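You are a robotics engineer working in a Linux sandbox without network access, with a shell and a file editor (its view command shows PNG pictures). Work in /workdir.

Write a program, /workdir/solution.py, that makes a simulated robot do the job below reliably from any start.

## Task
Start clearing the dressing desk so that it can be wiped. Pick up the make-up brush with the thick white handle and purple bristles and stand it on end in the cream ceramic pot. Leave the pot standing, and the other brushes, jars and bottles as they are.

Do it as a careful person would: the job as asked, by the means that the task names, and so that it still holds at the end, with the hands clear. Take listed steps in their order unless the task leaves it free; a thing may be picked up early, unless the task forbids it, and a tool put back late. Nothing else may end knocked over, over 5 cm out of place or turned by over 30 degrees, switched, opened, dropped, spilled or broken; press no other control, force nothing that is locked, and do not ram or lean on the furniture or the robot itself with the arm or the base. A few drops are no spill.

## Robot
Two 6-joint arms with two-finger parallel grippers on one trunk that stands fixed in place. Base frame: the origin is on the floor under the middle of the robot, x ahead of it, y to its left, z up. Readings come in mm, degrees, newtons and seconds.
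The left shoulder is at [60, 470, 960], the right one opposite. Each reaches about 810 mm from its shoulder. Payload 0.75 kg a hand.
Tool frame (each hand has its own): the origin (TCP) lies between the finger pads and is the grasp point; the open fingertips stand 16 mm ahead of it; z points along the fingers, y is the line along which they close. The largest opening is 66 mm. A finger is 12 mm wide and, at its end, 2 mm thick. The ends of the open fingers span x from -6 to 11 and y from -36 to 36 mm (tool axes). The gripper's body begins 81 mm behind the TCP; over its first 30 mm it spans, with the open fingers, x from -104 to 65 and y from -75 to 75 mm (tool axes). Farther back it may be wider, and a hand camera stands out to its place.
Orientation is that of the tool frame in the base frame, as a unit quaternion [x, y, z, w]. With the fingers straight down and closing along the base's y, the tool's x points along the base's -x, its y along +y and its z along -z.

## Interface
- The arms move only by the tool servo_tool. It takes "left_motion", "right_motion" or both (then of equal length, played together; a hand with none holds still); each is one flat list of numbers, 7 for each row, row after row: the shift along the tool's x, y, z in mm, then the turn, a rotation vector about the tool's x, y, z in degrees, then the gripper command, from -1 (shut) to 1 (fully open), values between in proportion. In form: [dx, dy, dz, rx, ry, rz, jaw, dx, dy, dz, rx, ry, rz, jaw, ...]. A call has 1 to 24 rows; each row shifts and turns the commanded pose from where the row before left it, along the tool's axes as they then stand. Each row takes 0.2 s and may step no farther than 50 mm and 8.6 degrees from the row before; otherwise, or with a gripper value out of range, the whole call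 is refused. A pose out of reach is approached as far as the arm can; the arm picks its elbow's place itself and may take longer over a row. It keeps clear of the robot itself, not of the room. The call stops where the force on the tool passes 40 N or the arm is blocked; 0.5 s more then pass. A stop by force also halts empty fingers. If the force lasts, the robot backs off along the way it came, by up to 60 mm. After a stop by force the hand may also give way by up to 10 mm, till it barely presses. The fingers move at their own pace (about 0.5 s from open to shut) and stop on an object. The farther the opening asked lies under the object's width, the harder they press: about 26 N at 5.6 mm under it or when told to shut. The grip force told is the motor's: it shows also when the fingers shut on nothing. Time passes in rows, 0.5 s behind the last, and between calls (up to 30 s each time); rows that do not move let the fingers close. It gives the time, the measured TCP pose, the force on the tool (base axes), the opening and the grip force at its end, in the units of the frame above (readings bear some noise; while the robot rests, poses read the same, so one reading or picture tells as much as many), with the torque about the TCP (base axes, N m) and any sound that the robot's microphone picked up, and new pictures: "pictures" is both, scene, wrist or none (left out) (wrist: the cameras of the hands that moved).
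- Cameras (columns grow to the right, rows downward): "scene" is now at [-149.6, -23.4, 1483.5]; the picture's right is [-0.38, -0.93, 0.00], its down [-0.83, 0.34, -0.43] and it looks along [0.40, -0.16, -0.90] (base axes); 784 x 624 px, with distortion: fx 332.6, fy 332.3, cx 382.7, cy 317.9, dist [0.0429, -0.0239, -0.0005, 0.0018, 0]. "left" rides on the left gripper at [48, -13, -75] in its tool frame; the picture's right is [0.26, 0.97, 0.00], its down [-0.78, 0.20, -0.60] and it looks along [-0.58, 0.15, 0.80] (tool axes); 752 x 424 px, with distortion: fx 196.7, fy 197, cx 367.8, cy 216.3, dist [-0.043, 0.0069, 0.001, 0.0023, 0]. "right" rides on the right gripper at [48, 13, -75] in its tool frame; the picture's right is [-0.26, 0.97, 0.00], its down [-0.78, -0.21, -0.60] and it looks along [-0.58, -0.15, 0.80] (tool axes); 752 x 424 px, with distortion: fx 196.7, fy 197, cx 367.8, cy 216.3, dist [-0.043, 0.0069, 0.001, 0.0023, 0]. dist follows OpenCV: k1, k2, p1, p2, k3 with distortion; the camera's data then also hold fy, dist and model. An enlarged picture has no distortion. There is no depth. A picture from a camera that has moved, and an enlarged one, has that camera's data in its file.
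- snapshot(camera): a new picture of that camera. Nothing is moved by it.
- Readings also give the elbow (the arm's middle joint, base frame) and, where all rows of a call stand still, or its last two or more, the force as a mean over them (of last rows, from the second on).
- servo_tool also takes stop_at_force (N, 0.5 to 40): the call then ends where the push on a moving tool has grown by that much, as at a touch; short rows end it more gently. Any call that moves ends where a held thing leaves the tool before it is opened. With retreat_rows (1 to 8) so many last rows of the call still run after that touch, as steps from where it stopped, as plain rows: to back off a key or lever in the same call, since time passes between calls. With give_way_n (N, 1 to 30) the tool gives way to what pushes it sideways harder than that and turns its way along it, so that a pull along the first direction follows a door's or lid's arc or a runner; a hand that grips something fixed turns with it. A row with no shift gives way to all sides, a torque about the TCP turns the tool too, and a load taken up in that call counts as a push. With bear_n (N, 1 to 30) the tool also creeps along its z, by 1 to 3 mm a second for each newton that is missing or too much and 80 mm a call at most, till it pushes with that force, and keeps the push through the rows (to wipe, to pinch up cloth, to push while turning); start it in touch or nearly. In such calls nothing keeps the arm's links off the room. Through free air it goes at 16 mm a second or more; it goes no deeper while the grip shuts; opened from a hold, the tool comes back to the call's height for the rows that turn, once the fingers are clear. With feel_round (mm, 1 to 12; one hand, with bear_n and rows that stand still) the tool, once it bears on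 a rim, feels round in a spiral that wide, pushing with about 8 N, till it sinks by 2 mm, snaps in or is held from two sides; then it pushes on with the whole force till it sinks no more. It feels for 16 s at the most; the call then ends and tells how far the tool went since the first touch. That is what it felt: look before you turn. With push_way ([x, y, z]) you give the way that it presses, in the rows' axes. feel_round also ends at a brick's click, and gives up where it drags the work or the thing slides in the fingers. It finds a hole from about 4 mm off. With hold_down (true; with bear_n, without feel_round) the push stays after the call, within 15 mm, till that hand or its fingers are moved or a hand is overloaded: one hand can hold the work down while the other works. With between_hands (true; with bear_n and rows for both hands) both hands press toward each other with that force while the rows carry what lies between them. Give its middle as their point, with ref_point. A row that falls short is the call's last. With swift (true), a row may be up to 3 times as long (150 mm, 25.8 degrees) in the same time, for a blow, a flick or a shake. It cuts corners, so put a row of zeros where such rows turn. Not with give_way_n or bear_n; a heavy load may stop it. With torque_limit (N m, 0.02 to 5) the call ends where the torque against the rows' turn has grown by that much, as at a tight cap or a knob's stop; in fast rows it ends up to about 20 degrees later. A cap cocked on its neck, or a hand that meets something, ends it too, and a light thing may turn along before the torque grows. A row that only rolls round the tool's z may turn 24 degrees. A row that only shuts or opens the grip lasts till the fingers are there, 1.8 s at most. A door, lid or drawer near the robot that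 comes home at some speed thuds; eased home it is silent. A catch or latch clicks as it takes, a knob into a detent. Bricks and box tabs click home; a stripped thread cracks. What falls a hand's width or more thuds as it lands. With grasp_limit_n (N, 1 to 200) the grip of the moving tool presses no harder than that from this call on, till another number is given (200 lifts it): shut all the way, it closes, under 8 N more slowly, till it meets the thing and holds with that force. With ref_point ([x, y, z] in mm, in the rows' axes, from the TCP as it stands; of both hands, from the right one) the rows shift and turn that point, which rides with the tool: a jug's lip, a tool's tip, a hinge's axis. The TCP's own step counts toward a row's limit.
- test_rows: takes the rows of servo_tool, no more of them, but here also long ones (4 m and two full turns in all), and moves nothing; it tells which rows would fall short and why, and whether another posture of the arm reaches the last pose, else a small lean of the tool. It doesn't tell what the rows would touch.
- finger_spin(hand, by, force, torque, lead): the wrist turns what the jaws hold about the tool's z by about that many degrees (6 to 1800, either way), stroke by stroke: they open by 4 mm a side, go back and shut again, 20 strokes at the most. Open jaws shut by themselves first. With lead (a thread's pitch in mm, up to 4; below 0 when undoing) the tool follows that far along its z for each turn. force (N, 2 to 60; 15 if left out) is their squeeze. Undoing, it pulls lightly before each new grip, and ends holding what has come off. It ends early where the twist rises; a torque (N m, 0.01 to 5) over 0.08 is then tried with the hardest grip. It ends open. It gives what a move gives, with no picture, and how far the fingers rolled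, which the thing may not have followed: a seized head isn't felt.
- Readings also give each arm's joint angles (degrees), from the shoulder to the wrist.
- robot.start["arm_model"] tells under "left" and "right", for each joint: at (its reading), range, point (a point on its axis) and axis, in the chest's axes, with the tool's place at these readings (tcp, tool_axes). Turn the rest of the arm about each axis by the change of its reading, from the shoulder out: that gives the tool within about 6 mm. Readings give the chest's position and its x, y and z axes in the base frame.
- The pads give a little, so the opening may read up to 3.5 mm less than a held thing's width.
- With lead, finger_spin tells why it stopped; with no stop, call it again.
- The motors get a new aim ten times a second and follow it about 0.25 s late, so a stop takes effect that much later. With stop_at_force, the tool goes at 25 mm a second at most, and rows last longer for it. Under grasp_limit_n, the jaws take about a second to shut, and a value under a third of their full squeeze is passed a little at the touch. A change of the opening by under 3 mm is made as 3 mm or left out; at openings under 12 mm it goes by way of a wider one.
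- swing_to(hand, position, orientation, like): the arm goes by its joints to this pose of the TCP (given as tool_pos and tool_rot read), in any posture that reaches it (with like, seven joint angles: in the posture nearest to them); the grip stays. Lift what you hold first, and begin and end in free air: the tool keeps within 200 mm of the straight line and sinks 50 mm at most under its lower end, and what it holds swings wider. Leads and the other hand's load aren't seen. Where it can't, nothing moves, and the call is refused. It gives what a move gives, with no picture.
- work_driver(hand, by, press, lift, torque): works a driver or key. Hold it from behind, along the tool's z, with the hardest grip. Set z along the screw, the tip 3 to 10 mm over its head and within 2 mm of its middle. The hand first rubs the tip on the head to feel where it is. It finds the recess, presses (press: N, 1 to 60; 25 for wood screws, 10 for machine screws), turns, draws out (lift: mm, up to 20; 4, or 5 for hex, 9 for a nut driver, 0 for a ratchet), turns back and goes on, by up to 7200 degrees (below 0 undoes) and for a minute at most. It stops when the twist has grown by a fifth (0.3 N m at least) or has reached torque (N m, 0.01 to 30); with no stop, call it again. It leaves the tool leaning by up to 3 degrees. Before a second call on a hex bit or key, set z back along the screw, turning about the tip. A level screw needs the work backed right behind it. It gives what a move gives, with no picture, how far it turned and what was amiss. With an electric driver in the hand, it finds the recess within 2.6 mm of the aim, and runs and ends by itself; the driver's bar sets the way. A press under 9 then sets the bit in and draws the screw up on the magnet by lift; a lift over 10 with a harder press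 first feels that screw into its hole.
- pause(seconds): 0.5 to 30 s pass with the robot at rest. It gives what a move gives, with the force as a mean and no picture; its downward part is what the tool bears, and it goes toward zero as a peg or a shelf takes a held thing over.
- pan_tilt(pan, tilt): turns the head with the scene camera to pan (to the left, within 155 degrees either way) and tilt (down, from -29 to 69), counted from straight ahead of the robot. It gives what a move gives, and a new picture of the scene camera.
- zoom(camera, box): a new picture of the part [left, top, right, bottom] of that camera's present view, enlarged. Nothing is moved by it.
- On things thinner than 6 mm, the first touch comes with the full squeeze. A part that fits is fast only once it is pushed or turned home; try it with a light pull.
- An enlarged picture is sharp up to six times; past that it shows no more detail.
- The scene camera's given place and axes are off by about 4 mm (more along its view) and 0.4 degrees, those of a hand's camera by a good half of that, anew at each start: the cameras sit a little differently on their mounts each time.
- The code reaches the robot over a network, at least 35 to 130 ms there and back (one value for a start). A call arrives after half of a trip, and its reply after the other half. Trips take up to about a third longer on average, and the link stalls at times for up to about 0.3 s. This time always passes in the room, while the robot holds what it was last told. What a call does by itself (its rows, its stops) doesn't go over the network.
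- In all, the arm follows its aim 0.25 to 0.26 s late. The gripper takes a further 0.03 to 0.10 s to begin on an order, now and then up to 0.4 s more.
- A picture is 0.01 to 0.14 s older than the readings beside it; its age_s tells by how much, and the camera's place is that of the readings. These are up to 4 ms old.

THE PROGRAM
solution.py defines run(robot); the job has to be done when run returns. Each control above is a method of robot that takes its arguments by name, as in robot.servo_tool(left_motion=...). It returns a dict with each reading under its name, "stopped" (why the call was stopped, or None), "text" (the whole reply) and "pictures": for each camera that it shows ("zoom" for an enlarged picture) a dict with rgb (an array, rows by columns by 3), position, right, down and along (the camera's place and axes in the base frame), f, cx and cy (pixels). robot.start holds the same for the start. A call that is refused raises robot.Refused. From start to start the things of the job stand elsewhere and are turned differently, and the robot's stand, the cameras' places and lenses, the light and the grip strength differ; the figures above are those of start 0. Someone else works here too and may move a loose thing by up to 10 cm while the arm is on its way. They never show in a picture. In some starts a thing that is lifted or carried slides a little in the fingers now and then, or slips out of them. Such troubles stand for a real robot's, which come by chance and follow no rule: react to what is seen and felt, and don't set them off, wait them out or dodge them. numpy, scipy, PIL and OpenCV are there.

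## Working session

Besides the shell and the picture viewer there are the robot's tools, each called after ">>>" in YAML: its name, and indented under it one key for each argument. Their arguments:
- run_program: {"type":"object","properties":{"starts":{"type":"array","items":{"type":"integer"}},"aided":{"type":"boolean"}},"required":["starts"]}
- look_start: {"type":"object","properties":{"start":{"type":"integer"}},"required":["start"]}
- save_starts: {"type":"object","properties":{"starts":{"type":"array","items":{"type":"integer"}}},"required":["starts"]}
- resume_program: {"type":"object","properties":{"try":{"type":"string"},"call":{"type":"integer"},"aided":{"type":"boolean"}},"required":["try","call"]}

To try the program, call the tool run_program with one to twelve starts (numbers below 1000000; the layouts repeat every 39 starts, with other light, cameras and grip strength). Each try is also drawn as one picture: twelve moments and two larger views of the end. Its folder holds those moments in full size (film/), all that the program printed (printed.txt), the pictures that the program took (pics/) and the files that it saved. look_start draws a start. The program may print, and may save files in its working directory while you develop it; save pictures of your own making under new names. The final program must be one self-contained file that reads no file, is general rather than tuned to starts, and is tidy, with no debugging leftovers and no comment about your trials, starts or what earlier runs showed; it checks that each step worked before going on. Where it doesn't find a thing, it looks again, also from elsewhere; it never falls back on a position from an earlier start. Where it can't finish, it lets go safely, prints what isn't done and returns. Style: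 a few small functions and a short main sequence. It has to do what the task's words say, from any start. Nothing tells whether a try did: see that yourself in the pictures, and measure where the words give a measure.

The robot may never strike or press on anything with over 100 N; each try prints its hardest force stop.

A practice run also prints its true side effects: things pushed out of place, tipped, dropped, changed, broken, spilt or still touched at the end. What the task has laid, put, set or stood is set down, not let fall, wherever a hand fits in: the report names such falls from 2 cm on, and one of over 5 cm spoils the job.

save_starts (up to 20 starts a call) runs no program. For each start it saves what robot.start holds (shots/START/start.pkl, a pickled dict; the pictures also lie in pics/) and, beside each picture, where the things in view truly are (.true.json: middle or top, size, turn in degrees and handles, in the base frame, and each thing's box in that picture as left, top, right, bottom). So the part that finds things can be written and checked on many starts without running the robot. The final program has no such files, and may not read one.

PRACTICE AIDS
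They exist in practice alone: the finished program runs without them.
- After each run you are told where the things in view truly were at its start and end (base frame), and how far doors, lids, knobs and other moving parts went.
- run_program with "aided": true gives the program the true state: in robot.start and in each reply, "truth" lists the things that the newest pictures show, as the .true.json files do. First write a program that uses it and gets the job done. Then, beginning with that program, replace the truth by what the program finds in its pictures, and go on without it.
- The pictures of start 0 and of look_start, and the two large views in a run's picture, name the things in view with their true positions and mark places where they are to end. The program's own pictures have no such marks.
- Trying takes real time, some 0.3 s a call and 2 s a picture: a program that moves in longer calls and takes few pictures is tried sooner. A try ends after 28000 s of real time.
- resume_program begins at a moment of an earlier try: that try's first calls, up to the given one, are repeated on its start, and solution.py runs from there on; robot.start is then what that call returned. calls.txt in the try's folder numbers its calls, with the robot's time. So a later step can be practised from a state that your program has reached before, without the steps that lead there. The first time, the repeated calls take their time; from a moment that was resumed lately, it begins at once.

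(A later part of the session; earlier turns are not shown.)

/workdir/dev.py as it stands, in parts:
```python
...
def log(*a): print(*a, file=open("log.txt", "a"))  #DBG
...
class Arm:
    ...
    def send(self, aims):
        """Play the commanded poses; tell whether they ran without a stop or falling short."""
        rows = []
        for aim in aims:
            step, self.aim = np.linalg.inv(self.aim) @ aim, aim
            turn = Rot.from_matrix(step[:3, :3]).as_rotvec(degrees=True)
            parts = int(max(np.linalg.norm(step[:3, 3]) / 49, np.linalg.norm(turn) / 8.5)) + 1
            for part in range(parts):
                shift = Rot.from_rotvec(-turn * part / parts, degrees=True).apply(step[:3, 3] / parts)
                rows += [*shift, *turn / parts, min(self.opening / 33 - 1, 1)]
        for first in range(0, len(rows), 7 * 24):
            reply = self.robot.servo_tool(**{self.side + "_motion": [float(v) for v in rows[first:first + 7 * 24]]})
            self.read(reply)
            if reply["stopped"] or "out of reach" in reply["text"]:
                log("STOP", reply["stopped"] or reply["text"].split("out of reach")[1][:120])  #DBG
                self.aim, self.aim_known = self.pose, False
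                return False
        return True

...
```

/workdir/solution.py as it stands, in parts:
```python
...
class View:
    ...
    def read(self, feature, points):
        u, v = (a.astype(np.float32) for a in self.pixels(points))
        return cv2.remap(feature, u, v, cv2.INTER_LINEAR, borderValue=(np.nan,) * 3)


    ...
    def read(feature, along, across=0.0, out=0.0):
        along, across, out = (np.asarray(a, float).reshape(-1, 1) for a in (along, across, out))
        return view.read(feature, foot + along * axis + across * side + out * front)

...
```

>>> run_program:
  starts: [845466,859937,874409,888879,903349,917820,932290,946760,961232,123457,271828,314159]
  aided: false

```text
start 845466: the program ran to its end; ended at 70 s after 56 calls; force stops 0; side effects: none; picture: runs/027_start845466/film.png
truly, at the start (base frame, mm): blush brush middle [431.0, 21.0, 757.0], turned 160.0 degrees; brush pot middle [261.0, -96.0, 798.0], turned 88.0 degrees; lotion pump middle [483.0, -39.0, 907.0], slid to -0.0 (shut 0.0, open 9.0); face powder jar lid middle [426.0, 84.0, 791.0], turned -100.0 degrees; tissue pack middle [506.0, -362.0, 1144.0], turned -89.0 degrees; cleansing balm jar lid middle [448.0, 156.0, 790.0], turned -90.0 degrees; toner cap middle [468.0, -117.0, 903.0], turned -90.0 degrees; face powder jar middle [426.0, 84.0, 769.0], turned -100.0 degrees; eyeliner pen middle [291.0, 149.0, 754.0], turned -34.0 degrees; powder brush middle [368.0, 200.0, 757.0], turned 120.0 degrees; face cream jar lid middle [446.0, 230.0, 793.0], turned -70.0 degrees; cleansing balm jar middle [448.0, 156.0, 767.0], turned -90.0 degrees; lip brush middle [345.0, 33.0, 753.0], turned 153.0 degrees; eyeliner pen cap middle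 [257.0, 169.0, 754.0], turned -30.0 degrees; lotion pump bottle middle [481.0, -38.0, 822.0], turned -90.0 degrees; foundation cap middle [442.0, 283.0, 804.0], turned -84.0 degrees
truly, at the end (base frame, mm): blush brush middle [273.0, -88.0, 824.0], turned 156.0 degrees; brush pot middle [261.0, -96.0, 798.0], turned 88.0 degrees; tissue pack middle [506.0, -362.0, 1144.0], turned -89.0 degrees; lip liner middle [321.0, 290.0, 754.0], turned -173.0 degrees; lip balm middle [349.0, 335.0, 757.0], turned -174.0 degrees; lip liner cap middle [354.0, 295.0, 754.0], turned -172.0 degrees; foundation cap middle [442.0, 283.0, 804.0], turned -84.0 degrees; toner cap middle [468.0, -117.0, 903.0], turned -90.0 degrees; eyeliner pen cap middle [257.0, 169.0, 754.0], turned -30.0 degrees; lip balm cap middle [373.0, 339.0, 757.0], turned -169.0 degrees; eyeliner brush middle [354.0, 383.0, 753.0], turned -37.0 degrees; eyebrow brush middle [399.0, 319.0, 756.0], turned -85.0 degrees; face cream jar lid middle [446.0, 230.0, 793.0], turned -70.0 degrees; eyeliner pen middle [291.0, 149.0, 754.0], turned -34.0 degrees; foundation bottle middle [442.0, 283.0, 777.0], turned -84.0 degrees; powder brush middle [368.0, 200.0, 757.0], turned 120.0 degrees
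truly, parts that move: lotion pump slides from 0 (shut) to 9 (open) mm: -0 at the start, -0 to -0 on the way, -0 at the end
The brush stands in the pot.

start 859937: the program ran to its end; ended at 73 s after 58 calls; force stops 0; side effects: none; picture: runs/027_start859937/film.png
truly, at the start (base frame, mm): blush brush middle [531.0, -79.0, 757.0], turned 160.0 degrees; brush pot middle [468.0, -201.0, 798.0], turned -142.0 degrees; eyeliner pen cap middle [357.0, 69.0, 754.0], turned -30.0 degrees; eyeliner pen middle [391.0, 49.0, 754.0], turned -34.0 degrees; powder brush middle [468.0, 99.0, 757.0], turned 120.0 degrees; face powder jar lid middle [526.0, -16.0, 791.0], turned -100.0 degrees; lip liner middle [421.0, 190.0, 754.0], turned -173.0 degrees; cleansing balm jar lid middle [548.0, 56.0, 790.0], turned -90.0 degrees; face cream jar lid middle [546.0, 130.0, 793.0], turned -70.0 degrees; foundation cap middle [542.0, 183.0, 804.0], turned -84.0 degrees; lip liner cap middle [454.0, 195.0, 754.0], turned -172.0 degrees; face powder jar middle [526.0, -16.0, 769.0], turned -100.0 degrees; lip brush middle [445.0, -67.0, 753.0], turned 153.0 degrees; cleansing balm jar middle [548.0, 56.0, 767.0], turned -90.0 degrees; face cream jar middle [546.0, 130.0, 770.0], turned -70.0 degrees; lip balm middle [449.0, 235.0, 757.0], turned -174.0 degrees
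truly, at the end (base frame, mm): blush brush middle [482.0, -198.0, 825.0], turned 90.0 degrees; brush pot middle [468.0, -201.0, 798.0], turned -142.0 degrees; lip liner middle [421.0, 190.0, 754.0], turned -173.0 degrees; eyeliner brush middle [454.0, 283.0, 753.0], turned -37.0 degrees; lip balm middle [449.0, 235.0, 757.0], turned -174.0 degrees; toner cap middle [568.0, -217.0, 903.0], turned -90.0 degrees; eyebrow pencil cap middle [455.0, 377.0, 755.0], turned 54.0 degrees; lip balm cap middle [473.0, 239.0, 757.0], turned -169.0 degrees; lip liner cap middle [454.0, 195.0, 754.0], turned -172.0 degrees; pencil drawer middle [350.0, 391.0, 691.0], slid to 68.0 (shut 0.0, open 190.0); eyebrow pencil middle [482.0, 362.0, 755.0], turned 58.0 degrees; eyebrow brush middle [499.0, 219.0, 756.0], turned -85.0 degrees; eyeliner pen cap middle [357.0, 69.0, 754.0], turned -30.0 degrees; eyeshadow brush middle [492.0, 285.0, 755.0], turned 157.0 degrees; foundation cap middle [542.0, 183.0, 804.0], turned -84.0 degrees; lotion pump middle [583.0, -139.0, 907.0], slid to -0.0 (shut 0.0, open 9.0)
truly, parts that move: lotion pump slides from 0 (shut) to 9 (open) mm: -0 at the start, -0 to -0 on the way, -0 at the end; pencil drawer slides from 0 (shut) to 190 (open) mm: 68 at the start, 68 to 68 on the way, 68 at the end
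The brush stands in the pot.

start 874409: the program ran to its end; ended at 73 s after 61 calls; force stops 0; side effects: none; picture: runs/027_start874409/film.png
truly, at the start (base frame, mm): blush brush middle [531.0, -79.0, 757.0], turned 160.0 degrees; brush pot middle [349.0, -224.0, 798.0], turned 84.0 degrees; eyeliner pen cap middle [357.0, 69.0, 754.0], turned -30.0 degrees; eyeliner pen middle [391.0, 49.0, 754.0], turned -34.0 degrees; face powder jar lid middle [526.0, -16.0, 791.0], turned -100.0 degrees; powder brush middle [468.0, 99.0, 757.0], turned 120.0 degrees; cleansing balm jar lid middle [548.0, 56.0, 790.0], turned -90.0 degrees; lip brush middle [445.0, -67.0, 753.0], turned 153.0 degrees; lotion pump middle [583.0, -139.0, 907.0], slid to -0.0 (shut 0.0, open 9.0); face cream jar lid middle [546.0, 130.0, 793.0], turned -70.0 degrees; face powder jar middle [526.0, -16.0, 769.0], turned -100.0 degrees; lip liner middle [421.0, 190.0, 754.0], turned -173.0 degrees; foundation cap middle [542.0, 183.0, 804.0], turned -84.0 degrees; cleansing balm jar middle [548.0, 56.0, 767.0], turned -90.0 degrees; lip liner cap middle [454.0, 195.0, 754.0], turned -172.0 degrees; face cream jar middle [546.0, 130.0, 770.0], turned -70.0 degrees
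truly, at the end (base frame, mm): blush brush middle [362.0, -216.0, 825.0], turned 91.0 degrees; brush pot middle [349.0, -224.0, 798.0], turned 84.0 degrees; lip liner middle [421.0, 190.0, 754.0], turned -173.0 degrees; lip balm middle [449.0, 235.0, 757.0], turned -174.0 degrees; eyeliner brush middle [454.0, 283.0, 753.0], turned -37.0 degrees; toner cap middle [568.0, -217.0, 903.0], turned -90.0 degrees; eyebrow pencil cap middle [455.0, 377.0, 755.0], turned 54.0 degrees; lip liner cap middle [454.0, 195.0, 754.0], turned -172.0 degrees; lip balm cap middle [473.0, 239.0, 757.0], turned -169.0 degrees; pencil drawer middle [350.0, 391.0, 691.0], slid to 68.0 (shut 0.0, open 190.0); eyeliner pen cap middle [357.0, 69.0, 754.0], turned -30.0 degrees; eyebrow pencil middle [482.0, 362.0, 755.0], turned 58.0 degrees; eyebrow brush middle [499.0, 219.0, 756.0], turned -85.0 degrees; eyeshadow brush middle [492.0, 285.0, 755.0], turned 157.0 degrees; lotion pump middle [583.0, -139.0, 907.0], slid to -0.0 (shut 0.0, open 9.0); foundation cap middle [542.0, 183.0, 804.0], turned -84.0 degrees
truly, parts that move: lotion pump slides from 0 (shut) to 9 (open) mm: -0 at the start, -0 to -0 on the way, -0 at the end; pencil drawer slides from 0 (shut) to 190 (open) mm: 68 at the start, 68 to 68 on the way, 68 at the end
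The brush stands in the pot.

start 888879: the program ran to its end; ended at 72 s after 58 calls; force stops 0; side effects: none; picture: runs/027_start888879/film.png
truly, at the start (base frame, mm): blush brush middle [431.0, -28.0, 757.0], turned 160.0 degrees; brush pot middle [285.0, -171.0, 798.0], turned -102.0 degrees; lotion pump middle [483.0, -88.0, 907.0], slid to -0.0 (shut 0.0, open 9.0); face powder jar lid middle [426.0, 34.0, 791.0], turned -100.0 degrees; toner cap middle [468.0, -167.0, 903.0], turned -90.0 degrees; lotion pump bottle middle [481.0, -88.0, 822.0], turned -90.0 degrees; face powder jar middle [426.0, 34.0, 769.0], turned -100.0 degrees; cleansing balm jar lid middle [448.0, 107.0, 790.0], turned -90.0 degrees; lip brush middle [345.0, -17.0, 753.0], turned 153.0 degrees; eyeliner pen middle [291.0, 99.0, 754.0], turned -34.0 degrees; cleansing balm jar middle [448.0, 107.0, 767.0], turned -90.0 degrees; powder brush middle [368.0, 150.0, 757.0], turned 120.0 degrees; tissue pack middle [506.0, -412.0, 1144.0], turned -89.0 degrees; face cream jar lid middle [446.0, 180.0, 793.0], turned -70.0 degrees; toner bottle middle [468.0, -167.0, 827.0], turned -90.0 degrees; eyeliner pen cap middle [257.0, 119.0, 754.0], turned -30.0 degrees
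truly, at the end (base frame, mm): blush brush middle [299.0, -179.0, 825.0], turned -132.0 degrees; brush pot middle [285.0, -171.0, 798.0], turned -102.0 degrees; toner cap middle [468.0, -167.0, 903.0], turned -90.0 degrees; tissue pack middle [506.0, -412.0, 1144.0], turned -89.0 degrees; lip liner middle [321.0, 240.0, 754.0], turned -173.0 degrees; lip balm middle [349.0, 285.0, 757.0], turned -174.0 degrees; eyeliner brush middle [354.0, 333.0, 753.0], turned -37.0 degrees; lip liner cap middle [354.0, 245.0, 754.0], turned -172.0 degrees; foundation cap middle [442.0, 233.0, 804.0], turned -84.0 degrees; lip balm cap middle [373.0, 290.0, 757.0], turned -169.0 degrees; eyebrow brush middle [399.0, 269.0, 756.0], turned -85.0 degrees; eyeshadow brush middle [392.0, 335.0, 755.0], turned 157.0 degrees; eyeliner pen cap middle [257.0, 119.0, 754.0], turned -30.0 degrees; toner bottle middle [468.0, -167.0, 827.0], turned -90.0 degrees; face cream jar lid middle [446.0, 180.0, 793.0], turned -70.0 degrees; lotion pump middle [483.0, -88.0, 907.0], slid to -0.0 (shut 0.0, open 9.0)
truly, parts that move: lotion pump slides from 0 (shut) to 9 (open) mm: -0 at the start, -0 to -0 on the way, -0 at the end
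The brush stands in the pot.

start 903349: the program ran to its end; ended at 70 s after 57 calls; force stops 0; side effects: none; picture: runs/027_start903349/film.png
truly, at the start (base frame, mm): blush brush middle [431.0, 21.0, 757.0], turned 160.0 degrees; brush pot middle [361.0, -124.0, 798.0], turned -47.0 degrees; toner cap middle [468.0, -117.0, 903.0], turned -90.0 degrees; lotion pump middle [483.0, -39.0, 907.0], slid to -0.0 (shut 0.0, open 9.0); toner bottle middle [468.0, -117.0, 827.0], turned -90.0 degrees; tissue pack middle [506.0, -362.0, 1144.0], turned -89.0 degrees; face powder jar lid middle [426.0, 84.0, 791.0], turned -100.0 degrees; eyeliner pen middle [291.0, 149.0, 754.0], turned -34.0 degrees; lip brush middle [345.0, 33.0, 753.0], turned 153.0 degrees; eyeliner pen cap middle [257.0, 169.0, 754.0], turned -30.0 degrees; lotion pump bottle middle [481.0, -38.0, 822.0], turned -90.0 degrees; face powder jar middle [426.0, 84.0, 769.0], turned -100.0 degrees; cleansing balm jar lid middle [448.0, 156.0, 790.0], turned -90.0 degrees; powder brush middle [368.0, 200.0, 757.0], turned 120.0 degrees; cleansing balm jar middle [448.0, 156.0, 767.0], turned -90.0 degrees; face cream jar lid middle [446.0, 230.0, 793.0], turned -70.0 degrees
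truly, at the end (base frame, mm): blush brush middle [376.0, -128.0, 825.0], turned -120.0 degrees; brush pot middle [361.0, -124.0, 798.0], turned -47.0 degrees; tissue pack middle [506.0, -362.0, 1144.0], turned -89.0 degrees; lip liner middle [321.0, 290.0, 754.0], turned -173.0 degrees; lip balm middle [349.0, 335.0, 757.0], turned -174.0 degrees; lip liner cap middle [354.0, 295.0, 754.0], turned -172.0 degrees; foundation cap middle [442.0, 283.0, 804.0], turned -84.0 degrees; toner cap middle [468.0, -117.0, 903.0], turned -90.0 degrees; eyeliner pen cap middle [257.0, 169.0, 754.0], turned -30.0 degrees; lip balm cap middle [373.0, 339.0, 757.0], turned -169.0 degrees; eyeliner brush middle [354.0, 383.0, 753.0], turned -37.0 degrees; eyebrow brush middle [399.0, 319.0, 756.0], turned -85.0 degrees; face cream jar lid middle [446.0, 230.0, 793.0], turned -70.0 degrees; eyeliner pen middle [291.0, 149.0, 754.0], turned -34.0 degrees; foundation bottle middle [442.0, 283.0, 777.0], turned -84.0 degrees; eyeshadow brush middle [392.0, 385.0, 755.0], turned 157.0 degrees
truly, parts that move: lotion pump slides from 0 (shut) to 9 (open) mm: -0 at the start, -0 to -0 on the way, -0 at the end
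The brush stands in the pot.

start 917820: the program ran to its end; ended at 75 s after 58 calls; force stops 1, the hardest at 40 N; side effects: none; picture: runs/027_start917820/film.png
truly, at the start (base frame, mm): blush brush middle [431.0, -28.0, 757.0], turned 160.0 degrees; brush pot middle [274.0, -145.0, 798.0], turned -19.0 degrees; lotion pump middle [483.0, -88.0, 907.0], slid to -0.0 (shut 0.0, open 9.0); face powder jar lid middle [426.0, 34.0, 791.0], turned -100.0 degrees; toner cap middle [468.0, -167.0, 903.0], turned -90.0 degrees; cleansing balm jar lid middle [448.0, 107.0, 790.0], turned -90.0 degrees; face powder jar middle [426.0, 34.0, 769.0], turned -100.0 degrees; lotion pump bottle middle [481.0, -88.0, 822.0], turned -90.0 degrees; lip brush middle [345.0, -17.0, 753.0], turned 153.0 degrees; eyeliner pen middle [291.0, 99.0, 754.0], turned -34.0 degrees; powder brush middle [368.0, 150.0, 757.0], turned 120.0 degrees; cleansing balm jar middle [448.0, 107.0, 767.0], turned -90.0 degrees; face cream jar lid middle [446.0, 180.0, 793.0], turned -70.0 degrees; tissue pack middle [506.0, -412.0, 1144.0], turned -89.0 degrees; eyeliner pen cap middle [257.0, 119.0, 754.0], turned -30.0 degrees; toner bottle middle [468.0, -167.0, 827.0], turned -90.0 degrees
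truly, at the end (base frame, mm): blush brush middle [288.0, -146.0, 825.0], turned 124.0 degrees; brush pot middle [274.0, -145.0, 798.0], turned -19.0 degrees; toner cap middle [468.0, -167.0, 903.0], turned -90.0 degrees; tissue pack middle [506.0, -412.0, 1144.0], turned -89.0 degrees; lip liner middle [321.0, 240.0, 754.0], turned -173.0 degrees; lip balm middle [349.0, 285.0, 757.0], turned -174.0 degrees; eyeliner brush middle [354.0, 333.0, 753.0], turned -37.0 degrees; lip liner cap middle [354.0, 245.0, 754.0], turned -172.0 degrees; lip balm cap middle [373.0, 290.0, 757.0], turned -169.0 degrees; foundation cap middle [442.0, 233.0, 804.0], turned -84.0 degrees; eyebrow brush middle [399.0, 269.0, 756.0], turned -85.0 degrees; eyeshadow brush middle [392.0, 335.0, 755.0], turned 157.0 degrees; eyebrow pencil cap middle [355.0, 427.0, 755.0], turned 54.0 degrees; eyeliner pen cap middle [257.0, 119.0, 754.0], turned -30.0 degrees; face cream jar lid middle [446.0, 180.0, 793.0], turned -70.0 degrees; foundation bottle middle [442.0, 233.0, 777.0], turned -84.0 degrees
truly, parts that move: lotion pump slides from 0 (shut) to 9 (open) mm: -0 at the start, -0 to -0 on the way, -0 at the end
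The brush stands in the pot.

start 932290: the program ran to its end; ended at 73 s after 60 calls; force stops 0; side effects: none; picture: runs/027_start932290/film.png
truly, at the start (base frame, mm): blush brush middle [431.0, -29.0, 757.0], turned 160.0 degrees; brush pot middle [354.0, -171.0, 798.0], turned 69.0 degrees; lotion pump middle [483.0, -89.0, 907.0], slid to -0.0 (shut 0.0, open 9.0); tissue pack middle [506.0, -412.0, 1144.0], turned -89.0 degrees; face powder jar lid middle [426.0, 34.0, 791.0], turned -100.0 degrees; toner cap middle [468.0, -167.0, 903.0], turned -90.0 degrees; cleansing balm jar lid middle [448.0, 106.0, 790.0], turned -90.0 degrees; face powder jar middle [426.0, 34.0, 769.0], turned -100.0 degrees; lotion pump bottle middle [481.0, -88.0, 822.0], turned -90.0 degrees; lip brush middle [345.0, -17.0, 753.0], turned 153.0 degrees; eyeliner pen middle [291.0, 99.0, 754.0], turned -34.0 degrees; powder brush middle [368.0, 150.0, 757.0], turned 120.0 degrees; cleansing balm jar middle [448.0, 106.0, 767.0], turned -90.0 degrees; face cream jar lid middle [446.0, 180.0, 793.0], turned -70.0 degrees; eyeliner pen cap middle [257.0, 119.0, 754.0], turned -30.0 degrees; foundation cap middle [442.0, 233.0, 804.0], turned -84.0 degrees
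truly, at the end (base frame, mm): blush brush middle [368.0, -167.0, 825.0], turned 96.0 degrees; brush pot middle [354.0, -171.0, 798.0], turned 69.0 degrees; toner cap middle [468.0, -167.0, 903.0], turned -90.0 degrees; tissue pack middle [506.0, -412.0, 1144.0], turned -89.0 degrees; lip liner middle [321.0, 240.0, 754.0], turned -173.0 degrees; lip balm middle [349.0, 285.0, 757.0], turned -174.0 degrees; eyeliner brush middle [354.0, 333.0, 753.0], turned -37.0 degrees; lip liner cap middle [354.0, 245.0, 754.0], turned -172.0 degrees; lip balm cap middle [373.0, 289.0, 757.0], turned -169.0 degrees; foundation cap middle [442.0, 233.0, 804.0], turned -84.0 degrees; eyebrow brush middle [399.0, 269.0, 756.0], turned -85.0 degrees; eyeshadow brush middle [392.0, 335.0, 755.0], turned 157.0 degrees; eyeliner pen cap middle [257.0, 119.0, 754.0], turned -30.0 degrees; eyebrow pencil cap middle [355.0, 427.0, 755.0], turned 54.0 degrees; lotion pump middle [483.0, -89.0, 907.0], slid to -0.0 (shut 0.0, open 9.0); toner bottle middle [468.0, -167.0, 827.0], turned -90.0 degrees
truly, parts that move: lotion pump slides from 0 (shut) to 9 (open) mm: -0 at the start, -0 to -0 on the way, -0 at the end
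The brush stands in the pot.

start 946760: the program ran to its end; ended at 71 s after 60 calls; force stops 0; side effects: none; picture: runs/027_start946760/film.png
truly, at the start (base frame, mm): blush brush middle [531.0, 21.0, 757.0], turned 160.0 degrees; brush pot middle [382.0, -84.0, 798.0], turned 160.0 degrees; toner cap middle [568.0, -117.0, 903.0], turned -90.0 degrees; eyeliner pen cap middle [357.0, 169.0, 754.0], turned -30.0 degrees; tissue pack middle [606.0, -362.0, 1144.0], turned -89.0 degrees; eyeliner pen middle [391.0, 149.0, 754.0], turned -34.0 degrees; lotion pump middle [583.0, -39.0, 907.0], slid to -0.0 (shut 0.0, open 9.0); lip brush middle [445.0, 33.0, 753.0], turned 153.0 degrees; face powder jar lid middle [526.0, 84.0, 791.0], turned -100.0 degrees; toner bottle middle [568.0, -117.0, 827.0], turned -90.0 degrees; powder brush middle [468.0, 199.0, 757.0], turned 120.0 degrees; lip liner middle [421.0, 290.0, 754.0], turned -173.0 degrees; cleansing balm jar lid middle [548.0, 156.0, 790.0], turned -90.0 degrees; face powder jar middle [526.0, 84.0, 769.0], turned -100.0 degrees; night cream tub middle [600.0, -300.0, 1365.0], turned -90.0 degrees; face cream jar lid middle [546.0, 230.0, 793.0], turned -70.0 degrees
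truly, at the end (base frame, mm): blush brush middle [393.0, -73.0, 825.0], turned 86.0 degrees; brush pot middle [382.0, -84.0, 798.0], turned 160.0 degrees; eyeliner pen cap middle [357.0, 169.0, 754.0], turned -30.0 degrees; lip liner middle [421.0, 290.0, 754.0], turned -173.0 degrees; lip balm middle [449.0, 335.0, 757.0], turned -174.0 degrees; lip liner cap middle [454.0, 295.0, 754.0], turned -172.0 degrees; eyeliner pen middle [391.0, 149.0, 754.0], turned -34.0 degrees; tissue pack middle [606.0, -362.0, 1144.0], turned -89.0 degrees; eyeliner brush middle [454.0, 383.0, 753.0], turned -37.0 degrees; lip balm cap middle [473.0, 339.0, 757.0], turned -169.0 degrees; eyebrow brush middle [499.0, 319.0, 756.0], turned -85.0 degrees; foundation cap middle [542.0, 283.0, 804.0], turned -84.0 degrees; powder brush middle [468.0, 199.0, 757.0], turned 120.0 degrees; toner cap middle [568.0, -117.0, 903.0], turned -90.0 degrees; face cream jar lid middle [546.0, 230.0, 793.0], turned -70.0 degrees; eyeshadow brush middle [492.0, 385.0, 755.0], turned 157.0 degrees
truly, parts that move: lotion pump slides from 0 (shut) to 9 (open) mm: -0 at the start, -0 to -0 on the way, -0 at the end
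The brush stands in the pot.

start 961232: the program ran to its end; ended at 75 s after 61 calls; force stops 1, the hardest at 40 N; side effects: none; picture: runs/027_start961232/film.png
truly, at the start (base frame, mm): blush brush middle [431.0, -79.0, 757.0], turned 160.0 degrees; brush pot middle [230.0, -224.0, 798.0], turned 85.0 degrees; tissue pack middle [506.0, -462.0, 1144.0], turned -89.0 degrees; toner cap middle [468.0, -217.0, 903.0], turned -90.0 degrees; eyebrow pencil cap middle [355.0, 377.0, 755.0], turned 54.0 degrees; night cream tub middle [500.0, -400.0, 1365.0], turned -90.0 degrees; eyebrow pencil middle [382.0, 362.0, 755.0], turned 58.0 degrees; lotion pump middle [483.0, -139.0, 907.0], slid to -0.0 (shut 0.0, open 9.0); lid middle [500.0, -400.0, 1388.0], turned -90.0 degrees; eyeliner brush middle [354.0, 283.0, 753.0], turned -37.0 degrees; eyeshadow brush middle [392.0, 285.0, 755.0], turned 157.0 degrees; pencil drawer middle [250.0, 391.0, 691.0], slid to 68.0 (shut 0.0, open 190.0); toner bottle middle [468.0, -217.0, 827.0], turned -90.0 degrees; lip balm middle [349.0, 235.0, 757.0], turned -174.0 degrees; tea tree oil bottle middle [500.0, -500.0, 1380.0], turned -90.0 degrees; lip balm cap middle [373.0, 239.0, 757.0], turned -169.0 degrees
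truly, at the end (base frame, mm): blush brush middle [244.0, -223.0, 825.0], turned 155.0 degrees; brush pot middle [230.0, -224.0, 798.0], turned 85.0 degrees; toner cap middle [468.0, -217.0, 903.0], turned -90.0 degrees; eyeliner brush middle [354.0, 283.0, 753.0], turned -37.0 degrees; lip balm middle [349.0, 235.0, 757.0], turned -174.0 degrees; lotion pump middle [483.0, -139.0, 907.0], slid to -0.0 (shut 0.0, open 9.0); tissue pack middle [506.0, -462.0, 1144.0], turned -89.0 degrees; lip liner middle [321.0, 190.0, 754.0], turned -173.0 degrees; eyebrow pencil cap middle [355.0, 377.0, 755.0], turned 54.0 degrees; lip balm cap middle [373.0, 239.0, 757.0], turned -169.0 degrees; toner bottle middle [468.0, -217.0, 827.0], turned -90.0 degrees; lip liner cap middle [354.0, 195.0, 754.0], turned -172.0 degrees; eyebrow pencil middle [382.0, 362.0, 755.0], turned 58.0 degrees; eyeshadow brush middle [392.0, 285.0, 755.0], turned 157.0 degrees; foundation cap middle [442.0, 183.0, 804.0], turned -84.0 degrees; eyebrow brush middle [399.0, 219.0, 756.0], turned -85.0 degrees
truly, parts that move: lotion pump slides from 0 (shut) to 9 (open) mm: -0 at the start, -0 to -0 on the way, -0 at the end; pencil drawer slides from 0 (shut) to 190 (open) mm: 68 at the start, 68 to 68 on the way, 68 at the end
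The brush stands in the pot.

start 123457: the program ran to its end; ended at 72 s after 59 calls; force stops 0; side effects: none; picture: runs/027_start123457/film.png
truly, at the start (base frame, mm): blush brush middle [431.0, -79.0, 757.0], turned 160.0 degrees; brush pot middle [355.0, -216.0, 798.0], turned -179.0 degrees; lotion pump middle [483.0, -139.0, 907.0], slid to -0.0 (shut 0.0, open 9.0); face powder jar lid middle [426.0, -16.0, 791.0], turned -100.0 degrees; cleansing balm jar lid middle [448.0, 56.0, 790.0], turned -90.0 degrees; tissue pack middle [506.0, -462.0, 1144.0], turned -89.0 degrees; face cream jar lid middle [446.0, 130.0, 793.0], turned -70.0 degrees; face powder jar middle [426.0, -16.0, 769.0], turned -100.0 degrees; powder brush middle [368.0, 100.0, 757.0], turned 120.0 degrees; cleansing balm jar middle [448.0, 56.0, 767.0], turned -90.0 degrees; eyeliner pen middle [291.0, 49.0, 754.0], turned -34.0 degrees; toner cap middle [468.0, -217.0, 903.0], turned -90.0 degrees; foundation cap middle [442.0, 183.0, 804.0], turned -84.0 degrees; lip brush middle [345.0, -67.0, 753.0], turned 153.0 degrees; face cream jar middle [446.0, 130.0, 770.0], turned -70.0 degrees; eyeliner pen cap middle [257.0, 69.0, 754.0], turned -30.0 degrees
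truly, at the end (base frame, mm): blush brush middle [369.0, -221.0, 825.0], turned 57.0 degrees; brush pot middle [355.0, -216.0, 798.0], turned -179.0 degrees; toner cap middle [468.0, -217.0, 903.0], turned -90.0 degrees; eyeliner brush middle [354.0, 283.0, 753.0], turned -37.0 degrees; lip balm middle [349.0, 235.0, 757.0], turned -174.0 degrees; lotion pump middle [483.0, -139.0, 907.0], slid to -0.0 (shut 0.0, open 9.0); tissue pack middle [506.0, -462.0, 1144.0], turned -89.0 degrees; lip liner middle [321.0, 190.0, 754.0], turned -173.0 degrees; lip balm cap middle [373.0, 239.0, 757.0], turned -169.0 degrees; eyebrow pencil cap middle [355.0, 377.0, 755.0], turned 54.0 degrees; toner bottle middle [468.0, -217.0, 827.0], turned -90.0 degrees; lip liner cap middle [354.0, 195.0, 754.0], turned -172.0 degrees; foundation cap middle [442.0, 183.0, 804.0], turned -84.0 degrees; eyebrow pencil middle [382.0, 362.0, 755.0], turned 58.0 degrees; eyeshadow brush middle [392.0, 285.0, 755.0], turned 157.0 degrees; eyebrow brush middle [399.0, 219.0, 756.0], turned -85.0 degrees
truly, parts that move: lotion pump slides from 0 (shut) to 9 (open) mm: -0 at the start, -0 to -0 on the way, -0 at the end
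The brush stands in the pot.

start 271828: the program ran to its end; ended at 69 s after 57 calls; force stops 0; side effects: none; picture: runs/027_start271828/film.png
truly, at the start (base frame, mm): blush brush middle [531.0, -28.0, 757.0], turned 160.0 degrees; brush pot middle [353.0, -155.0, 798.0], turned -72.0 degrees; eyeliner pen cap middle [357.0, 119.0, 754.0], turned -30.0 degrees; eyeliner pen middle [391.0, 99.0, 754.0], turned -34.0 degrees; toner cap middle [568.0, -167.0, 903.0], turned -90.0 degrees; face powder jar lid middle [526.0, 34.0, 791.0], turned -100.0 degrees; powder brush middle [468.0, 150.0, 757.0], turned 120.0 degrees; cleansing balm jar lid middle [548.0, 107.0, 790.0], turned -90.0 degrees; tissue pack middle [606.0, -412.0, 1144.0], turned -89.0 degrees; lip brush middle [445.0, -17.0, 753.0], turned 153.0 degrees; face cream jar lid middle [546.0, 180.0, 793.0], turned -70.0 degrees; lip liner middle [421.0, 240.0, 754.0], turned -173.0 degrees; lotion pump middle [583.0, -88.0, 907.0], slid to -0.0 (shut 0.0, open 9.0); face powder jar middle [526.0, 34.0, 769.0], turned -100.0 degrees; foundation cap middle [542.0, 233.0, 804.0], turned -84.0 degrees; cleansing balm jar middle [548.0, 107.0, 767.0], turned -90.0 degrees
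truly, at the end (base frame, mm): blush brush middle [367.0, -153.0, 825.0], turned 133.0 degrees; brush pot middle [353.0, -155.0, 798.0], turned -72.0 degrees; lip liner middle [421.0, 240.0, 754.0], turned -173.0 degrees; lip balm middle [449.0, 285.0, 757.0], turned -174.0 degrees; eyeliner brush middle [454.0, 333.0, 753.0], turned -37.0 degrees; eyeliner pen cap middle [357.0, 119.0, 754.0], turned -30.0 degrees; lip liner cap middle [454.0, 245.0, 754.0], turned -172.0 degrees; lip balm cap middle [473.0, 290.0, 757.0], turned -169.0 degrees; toner cap middle [568.0, -167.0, 903.0], turned -90.0 degrees; eyebrow pencil cap middle [455.0, 427.0, 755.0], turned 54.0 degrees; eyebrow brush middle [499.0, 269.0, 756.0], turned -85.0 degrees; foundation cap middle [542.0, 233.0, 804.0], turned -84.0 degrees; tissue pack middle [606.0, -412.0, 1144.0], turned -89.0 degrees; eyeshadow brush middle [492.0, 335.0, 755.0], turned 157.0 degrees; eyeliner pen middle [391.0, 99.0, 754.0], turned -34.0 degrees; eyebrow pencil middle [482.0, 412.0, 755.0], turned 58.0 degrees
truly, parts that move: lotion pump slides from 0 (shut) to 9 (open) mm: -0 at the start, -0 to -0 on the way, -0 at the end; pencil drawer slides from 0 (shut) to 190 (open) mm: 68 at the start, 68 to 68 on the way, 68 at the end
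The brush stands in the pot.

start 314159: the program ran to its end; ended at 74 s after 60 calls; force stops 0; side effects: none; picture: runs/027_start314159/film.png
truly, at the start (base frame, mm): blush brush middle [481.0, -79.0, 757.0], turned 160.0 degrees; brush pot middle [299.0, -224.0, 798.0], turned 170.0 degrees; tissue pack middle [556.0, -462.0, 1144.0], turned -89.0 degrees; face powder jar lid middle [476.0, -16.0, 791.0], turned -100.0 degrees; eyeliner pen middle [341.0, 49.0, 754.0], turned -34.0 degrees; lotion pump middle [533.0, -139.0, 907.0], slid to -0.0 (shut 0.0, open 9.0); cleansing balm jar lid middle [498.0, 56.0, 790.0], turned -90.0 degrees; eyeliner pen cap middle [307.0, 69.0, 754.0], turned -30.0 degrees; powder brush middle [418.0, 100.0, 757.0], turned 120.0 degrees; face cream jar lid middle [496.0, 130.0, 793.0], turned -70.0 degrees; face powder jar middle [476.0, -16.0, 769.0], turned -100.0 degrees; lip brush middle [395.0, -67.0, 753.0], turned 153.0 degrees; cleansing balm jar middle [498.0, 56.0, 767.0], turned -90.0 degrees; foundation cap middle [492.0, 183.0, 804.0], turned -84.0 degrees; face cream jar middle [496.0, 130.0, 770.0], turned -70.0 degrees; toner cap middle [518.0, -217.0, 903.0], turned -90.0 degrees
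truly, at the end (base frame, mm): blush brush middle [313.0, -220.0, 825.0], turned 99.0 degrees; brush pot middle [299.0, -224.0, 798.0], turned 170.0 degrees; toner cap middle [518.0, -217.0, 903.0], turned -90.0 degrees; eyeliner brush middle [404.0, 283.0, 753.0], turned -37.0 degrees; lip balm middle [399.0, 235.0, 757.0], turned -174.0 degrees; lip liner middle [371.0, 190.0, 754.0], turned -173.0 degrees; eyebrow pencil cap middle [405.0, 377.0, 755.0], turned 54.0 degrees; lip balm cap middle [423.0, 239.0, 757.0], turned -169.0 degrees; lip liner cap middle [404.0, 195.0, 754.0], turned -172.0 degrees; lotion pump middle [533.0, -139.0, 907.0], slid to -0.0 (shut 0.0, open 9.0); eyebrow pencil middle [432.0, 362.0, 755.0], turned 58.0 degrees; eyeshadow brush middle [442.0, 285.0, 755.0], turned 157.0 degrees; eyebrow brush middle [449.0, 219.0, 756.0], turned -85.0 degrees; tissue pack middle [556.0, -462.0, 1144.0], turned -89.0 degrees; foundation cap middle [492.0, 183.0, 804.0], turned -84.0 degrees; toner bottle middle [518.0, -217.0, 827.0], turned -90.0 degrees
truly, parts that move: lotion pump slides from 0 (shut) to 9 (open) mm: -0 at the start, -0 to -0 on the way, -0 at the end
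The brush stands in the pot.
```

```bash
cd /workdir && for s in 917820 961232; do d=runs/027_start$s; cat $d/printed.txt; cat $d/calls.txt | tr '\n' ';' | sed 's/servo_tool/m/g; s/ s / /g'; echo; ls $d/pics/*.png | xargs -n1 basename | tr '\n' ' '; echo; done; cp solution.py solution_027.py; cp dev.py solution.py
```

```text
The brush stands in the pot.
1 1.5 m;2 2.9 m;3 3.0 snapshot;4 5.0 m;5 7.6 m;6 7.7 snapshot;7 9.0 pan_tilt;8 9.2 zoom;9 16.2 m;10 17.6 m;11 19.3 m;12 19.4 snapshot;13 21.4 m;14 21.5 snapshot;15 22.9 m;16 23.7 m;17 23.8 snapshot;18 25.3 m;19 26.5 m;20 27.4 m;21 28.8 m;22 30.0 m;23 32.2 m;24 34.3 m;25 36.1 m;26 36.2 snapshot;27 39.2 m;28 39.3 snapshot;29 40.9 m;30 41.0 snapshot;31 42.2 m;32 42.3 snapshot;33 43.4 m;34 43.5 snapshot;35 44.5 m;36 46.1 m;37 47.0 m;38 48.4 m;39 50.2 m;40 51.4 m;41 53.8 m;42 54.6 swing_to;43 56.2 m;44 59.1 m;45 59.2 snapshot;46 60.4 m;47 60.5 snapshot;48 62.5 m;49 64.3 m;50 64.4 snapshot;51 66.6 m;52 67.4 m;53 68.8 m;54 70.4 m;55 72.0 m;56 73.8 m;57 75.0 pan_tilt;58 75.2 zoom;
000_left.png 000_right.png 000_scene.png 003_right.png 007_left.png 008_scene.png 009_zoom.png 014_left.png 017_left.png 020_left.png 031_left.png 034_right.png 036_right.png 038_right.png 040_right.png 054_right.png 056_right.png 060_right.png 069_scene.png 070_zoom.png 
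The brush stands in the pot.
1 1.8 m;2 3.2 m;3 3.2 snapshot;4 4.9 m;5 8.1 m;6 8.2 snapshot;7 9.4 pan_tilt;8 9.6 zoom;9 16.5 m;10 17.9 m;11 19.5 m;12 19.5 snapshot;13 21.3 m;14 22.1 m;15 23.0 m;16 23.0 snapshot;17 24.1 m;18 24.2 snapshot;19 25.5 m;20 26.3 m;21 27.1 m;22 28.5 m;23 29.7 m;24 31.9 m;25 34.1 m;26 35.9 m;27 36.0 snapshot;28 38.8 m;29 38.9 snapshot;30 40.5 m;31 41.2 m;32 42.0 m;33 42.1 snapshot;34 43.4 m;35 43.5 snapshot;36 44.6 m;37 44.7 snapshot;38 45.6 m;39 47.0 m;40 47.8 m;41 49.1 m;42 50.9 m;43 52.1 m;44 54.5 m;45 55.3 swing_to;46 56.7 m;47 59.5 m;48 59.6 snapshot;49 60.7 m;50 60.8 snapshot;51 62.8 m;52 64.6 m;53 64.7 snapshot;54 66.6 m;55 67.4 m;56 68.8 m;57 70.4 m;58 72.0 m;59 73.5 m;60 74.6 pan_tilt;61 74.8 zoom;
000_left.png 000_right.png 000_scene.png 003_right.png 007_left.png 008_scene.png 009_zoom.png 014_left.png 019_left.png 021_left.png 032_left.png 034_right.png 039_right.png 041_right.png 043_right.png 057_right.png 059_right.png 063_right.png 071_scene.png 072_zoom.png 
```

>>> run_program:
  starts: [917820,961232]
  aided: false

```text
start 917820: the program ran to its end; ended at 77 s after 62 calls; force stops 1, the hardest at 40 N; side effects: none; picture: runs/028_start917820/film.png
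truly, at the start (base frame, mm): blush brush middle [431.0, -28.0, 757.0], turned 160.0 degrees; brush pot middle [274.0, -145.0, 798.0], turned -19.0 degrees; lotion pump middle [483.0, -88.0, 907.0], slid to -0.0 (shut 0.0, open 9.0); face powder jar lid middle [426.0, 34.0, 791.0], turned -100.0 degrees; toner cap middle [468.0, -167.0, 903.0], turned -90.0 degrees; cleansing balm jar lid middle [448.0, 107.0, 790.0], turned -90.0 degrees; face powder jar middle [426.0, 34.0, 769.0], turned -100.0 degrees; lotion pump bottle middle [481.0, -88.0, 822.0], turned -90.0 degrees; lip brush middle [345.0, -17.0, 753.0], turned 153.0 degrees; eyeliner pen middle [291.0, 99.0, 754.0], turned -34.0 degrees; powder brush middle [368.0, 150.0, 757.0], turned 120.0 degrees; cleansing balm jar middle [448.0, 107.0, 767.0], turned -90.0 degrees; face cream jar lid middle [446.0, 180.0, 793.0], turned -70.0 degrees; tissue pack middle [506.0, -412.0, 1144.0], turned -89.0 degrees; eyeliner pen cap middle [257.0, 119.0, 754.0], turned -30.0 degrees; toner bottle middle [468.0, -167.0, 827.0], turned -90.0 degrees
truly, at the end (base frame, mm): blush brush middle [288.0, -143.0, 825.0], turned 86.0 degrees; brush pot middle [274.0, -145.0, 798.0], turned -19.0 degrees; toner cap middle [468.0, -167.0, 903.0], turned -90.0 degrees; tissue pack middle [506.0, -412.0, 1144.0], turned -89.0 degrees; lip liner middle [321.0, 240.0, 754.0], turned -173.0 degrees; lip balm middle [349.0, 285.0, 757.0], turned -174.0 degrees; eyeliner brush middle [354.0, 333.0, 753.0], turned -37.0 degrees; lip liner cap middle [354.0, 245.0, 754.0], turned -172.0 degrees; lip balm cap middle [373.0, 290.0, 757.0], turned -169.0 degrees; foundation cap middle [442.0, 233.0, 804.0], turned -84.0 degrees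; eyebrow brush middle [399.0, 269.0, 756.0], turned -85.0 degrees; eyeshadow brush middle [392.0, 335.0, 755.0], turned 157.0 degrees; eyebrow pencil cap middle [355.0, 427.0, 755.0], turned 54.0 degrees; eyeliner pen cap middle [257.0, 119.0, 754.0], turned -30.0 degrees; face cream jar lid middle [446.0, 180.0, 793.0], turned -70.0 degrees; foundation bottle middle [442.0, 233.0, 777.0], turned -84.0 degrees
truly, parts that move: lotion pump slides from 0 (shut) to 9 (open) mm: -0 at the start, -0 to -0 on the way, -0 at the end
The brush stands in the pot.

start 961232: the program ran to its end; ended at 74 s after 61 calls; force stops 0; side effects: none; picture: runs/028_start961232/film.png
truly, at the start (base frame, mm): blush brush middle [431.0, -79.0, 757.0], turned 160.0 degrees; brush pot middle [230.0, -224.0, 798.0], turned 85.0 degrees; tissue pack middle [506.0, -462.0, 1144.0], turned -89.0 degrees; toner cap middle [468.0, -217.0, 903.0], turned -90.0 degrees; eyebrow pencil cap middle [355.0, 377.0, 755.0], turned 54.0 degrees; night cream tub middle [500.0, -400.0, 1365.0], turned -90.0 degrees; eyebrow pencil middle [382.0, 362.0, 755.0], turned 58.0 degrees; lotion pump middle [483.0, -139.0, 907.0], slid to -0.0 (shut 0.0, open 9.0); lid middle [500.0, -400.0, 1388.0], turned -90.0 degrees; eyeliner brush middle [354.0, 283.0, 753.0], turned -37.0 degrees; eyeshadow brush middle [392.0, 285.0, 755.0], turned 157.0 degrees; pencil drawer middle [250.0, 391.0, 691.0], slid to 68.0 (shut 0.0, open 190.0); toner bottle middle [468.0, -217.0, 827.0], turned -90.0 degrees; lip balm middle [349.0, 235.0, 757.0], turned -174.0 degrees; tea tree oil bottle middle [500.0, -500.0, 1380.0], turned -90.0 degrees; lip balm cap middle [373.0, 239.0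, 757.0], turned -169.0 degrees
truly, at the end (base frame, mm): blush brush middle [244.0, -223.0, 825.0], turned 126.0 degrees; brush pot middle [230.0, -224.0, 798.0], turned 85.0 degrees; toner cap middle [468.0, -217.0, 903.0], turned -90.0 degrees; eyeliner brush middle [354.0, 283.0, 753.0], turned -37.0 degrees; lip balm middle [349.0, 235.0, 757.0], turned -174.0 degrees; lotion pump middle [483.0, -139.0, 907.0], slid to -0.0 (shut 0.0, open 9.0); lip liner middle [321.0, 190.0, 754.0], turned -173.0 degrees; tissue pack middle [506.0, -462.0, 1144.0], turned -89.0 degrees; eyebrow pencil cap middle [355.0, 377.0, 755.0], turned 54.0 degrees; lip balm cap middle [373.0, 239.0, 757.0], turned -169.0 degrees; toner bottle middle [468.0, -217.0, 827.0], turned -90.0 degrees; lip liner cap middle [354.0, 195.0, 754.0], turned -172.0 degrees; eyebrow pencil middle [382.0, 362.0, 755.0], turned 58.0 degrees; eyeshadow brush middle [392.0, 285.0, 755.0], turned 157.0 degrees; foundation cap middle [442.0, 183.0, 804.0], turned -84.0 degrees; eyebrow brush middle [399.0, 219.0, 756.0], turned -85.0 degrees
truly, parts that move: lotion pump slides from 0 (shut) to 9 (open) mm: -0 at the start, -0 to -0 on the way, -0 at the end; pencil drawer slides from 0 (shut) to 190 (open) mm: 68 at the start, 68 to 68 on the way, 68 at the end
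The brush stands in the pot.
```

```bash
cd /workdir && cp solution_027.py solution.py; grep -B7 -A5 "STOP" runs/028_start917820/log.txt | cut -c1-260; echo; echo "forces at the touch-down on the desk:"; python3 - <<'E'
import glob,re
for r in sorted(glob.glob('/workdir/runs/026_*')+glob.glob('/workdir/runs/028_*')):
    L=open(r+'/log.txt').read().split('\n')
    i=next(k for k,l in enumerate(L) if ' grip 0 ' in l)
    j=max(k for k in range(i) if L[k].startswith('   brush'))
    out=r[-16:]
    for l in L[j-1:i]:
        m=re.search(r'left  \[(.*?)\] err \[(.*?)\].*F (\[.*\])',l)
        if m: out+=f' | z {m.group(1).split()[2]} err {m.group(2).split()[2]} F {m.group(3)}'
        elif l.startswith('STOP'): out+=' STOP'
    print(out)
E
```

```text
   brush [431.2 -32.6 759.9] [ 90.8 -41.4   5.6] 0.9 d [-4.9 -0.7  3.8] local [ -0.7   4.1 122.6] [86.5  8.3 49.4]
 21.4 left  [375.6  -6.  802. ] err [ 0.8  0.9 -1.9] [ 0.4 -0.3 -0.2] lag [0.22, 1.01, 0.52, 0.24, -0.7, -0.33] w 22.9 F [0.7, -4.7, 5.1]
   brush [426.9 -35.5 759.6] [ 91.1 -41.    5.1] 0.82 d [-4.2 -2.9 -0.4] local [33.3  6.2 73.5] [85.3  0.2 52.2]
 22.9 left  [373.1 -12.7 779.3] err [ 2.  -2.3  1.4] [-0.3  0.3 -0.1] lag [-0.18, 0.92, -0.38, 0.39, -0.59, -0.59] w 22.9 F [-6.9, 14.7, 6.9]
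 23.7 left  [372.5 -10.6 777.6] err [ 1.4 -0.2 -0.3] [0.  0.3 0.2] lag [-0.25, -0.72, 0.43, -0.21, 0.34, -0.32] w 22.9 F [6.6, -11.5, -5.5]
   brush [425.5 -36.2 760.9] [ 90.7 -40.   13.6] 0.71 d [-1.5 -0.5  2.2] local [47.8  1.3 51.7] [89.2 -1.1 45.3]
 25.3 left  [370.6 -12.8 767.2] err [ 0.6 -1.1  7.8] [-0.2  0.6 -0.6] lag [-0.18, 1.9, 0.16, -0.25, -0.77, 0.23] w 24.1 F [-4.2, 2.5, 14.8]
STOP stopped in row 2 (left hand): the force on the tool passed its limit at 40 N (the readings are from after the stop); the commanded pose is now the measured one
 26.6 left  [370.8 -13.5 767.1] err [ 0.8 -1.8  7.7] [-0.2  0.4 -0.1] lag [0.0, 0.0, 0.0, 0.0, 0.0, 0.0] w 23.7 F [-0.3, -3.0, 1.7]
 28.8 left  [370.6 -13.1 766.9] grip 0 11.8 24.9
 30.2 left  [368.8  -9.6 776.8] err [ -1.8   3.5 -10.1] [ 0.4 -0.9  0.3] lag [-0.03, -1.48, 0.16, -0.21, 0.36, 0.38] w 11.8 F [8.0, -16.1, -11.1]
 32.4 left  [344.1  -1.1 882.5] err [0.3 0.5 0.7] [-0.2  0.3  0.1] lag [-0.17, -1.23, -1.06, -0.68, 0.81, 0.66] w 11.8 F [2.0, -2.8, -9.2]
 34.6 left  [254.2 -21.3 901.6] err [1.6 2.6 0.1] [0.8 0.2 0.2] lag [-0.19, -1.23, 0.29, 0.0, 0.07, -0.52] w 11.8 F [5.2, -17.7, -6.4]

forces at the touch-down on the desk:
s/026_start20011 | z 773.6 err 0.4 F [-9.6, 10.9, 6.5] | z 761.6 err 7.5 F [-7.9, 6.2, 14.8] | z 761.4 err 7.3 F [-11.7, 9.7, 22.7]
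/026_start700763 | z 771.9 err -0.4 F [-9.8, 15.3, 7.2] | z 761. err 7. F [-3.8, 2.5, 14.4]
/026_start758645 | z 777.6 err -0.6 F [-12.0, 21.7, 6.5] | z 764.6 err 1.5 F [3.5, -7.9, 6.7]
/026_start773115 | z 774.5 err -0.4 F [-9.0, 16.5, 5.9] | z 763.8 err 4.8 F [-3.1, -0.8, 8.5]
/026_start787585 | z 773.5 err -0.1 F [-1.9, 7.5, 0.1] | z 761.5 err 3.9 F [-2.2, -0.5, 9.1]
/026_start802055 | z 773.4 err -3.1 F [6.7, -13.8, -8.6] | z 765.8 err 3.6 F [-9.0, 15.9, 6.4]
/026_start816525 | z 779.2 err -0. F [-9.3, 15.4, 6.1] | z 764.6 err 2.9 F [-1.1, 1.4, 10.0]
/026_start830995 | z 773.1 err -1.5 F [1.5, -3.3, 5.9] | z 763.4 err 2.9 F [-7.3, 14.0, 10.4]
/028_start917820 | z 777.6 err -0.3 F [6.6, -11.5, -5.5] | z 767.2 err 7.8 F [-4.2, 2.5, 14.8] STOP | z 767.1 err 7.7 F [-0.3, -3.0, 1.7]
/028_start961232 | z 779.3 err -0.3 F [-7.4, 19.0, 5.4] | z 767.3 err 4. F [-1.7, 3.8, 11.0]
```

```bash
cd /workdir && python3 - <<'E'
import glob,re,numpy as np
one=[];two=[]
for r in sorted(glob.glob('/workdir/runs/0*')):
    try: L=open(r+'/log.txt').read().split('\n')
    except: continue
    if int(r.split('/')[-1][:3])<11: continue
    def P(l):
        m=re.search(r'(left|right) +\[(.*?)\] err \[(.*?)\].*F (\[.*\])',l)
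        return m and (m.group(1),np.array(m.group(2).split(),float),np.array(m.group(3).split(),float),eval(m.group(4)))
    for i,l in enumerate(L):
        if ' grip ' not in l: continue
        prev=[x for x in L[max(0,i-4):i] if not x.startswith('STOP')]
        b=P(prev[-1]) if prev else None; a=P(prev[-2]) if len(prev)>1 else None
        if not b or b[1][2]>900: continue
        kind='grip' if ' grip 0 ' in l else ('pot' if b[1][2]>820 else 'lay')
        if a and a[0]==b[0] and np.linalg.norm((a[1]-a[2])-(b[1]-b[2]))<0.5: two.append((r[-15:],kind,a[2][2],b[2][2],a[3][2],b[3][2]))
        else: one.append((kind,b[2][2],b[3][2]))
for t in two: print(t)
for k in('grip','pot','lay'):
    x=np.array([o[1:] for o in one if o[0]==k])
    if len(x): print(k,len(x),'err pct',np.percentile(x[:,0],[0,10,50,90,100]).round(1),'Fz',np.percentile(x[:,1],[0,10,50,90,100]).round(1))
E
grep -n "touch_down" dev.py
```

```text
('runs/014_start0', 'grip', np.float64(8.0), np.float64(7.5), 12.1, 9.9)
('uns/016_start18', 'grip', np.float64(12.4), np.float64(12.6), 19.6, 30.8)
('uns/016_start36', 'lay', np.float64(7.6), np.float64(7.5), 11.3, 12.8)
('uns/018_start33', 'grip', np.float64(7.6), np.float64(7.8), 13.3, 21.9)
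('uns/018_start33', 'lay', np.float64(29.1), np.float64(28.9), 7.2, 6.4)
('uns/021_start33', 'grip', np.float64(7.8), np.float64(8.1), 15.0, 23.7)
('/026_start20011', 'grip', np.float64(7.5), np.float64(7.3), 14.8, 22.7)
('028_start917820', 'grip', np.float64(7.8), np.float64(7.7), 14.8, 1.7)
grip 63 err pct [-7.9  1.4  3.1  4.8  7. ] Fz [-12.7   5.4   9.2  13.7  24.9]
pot 37 err pct [-1.3 -0.7  0.4  2.4  2.9] Fz [ 3.7  5.2  6.9 10.2 11.5]
lay 14 err pct [0.  0.7 3.7 5.6 5.9] Fz [ 6.   6.1  7.5 10.2 11.7]
451:    def touch_down(self, goal):
632:    arm.touch_down(grip(brush, -1))
645:    arm.touch_down(pose)
708:    arm.touch_down(upright(45, POT_FLOOR - POT_HEIGHT - 3))
```

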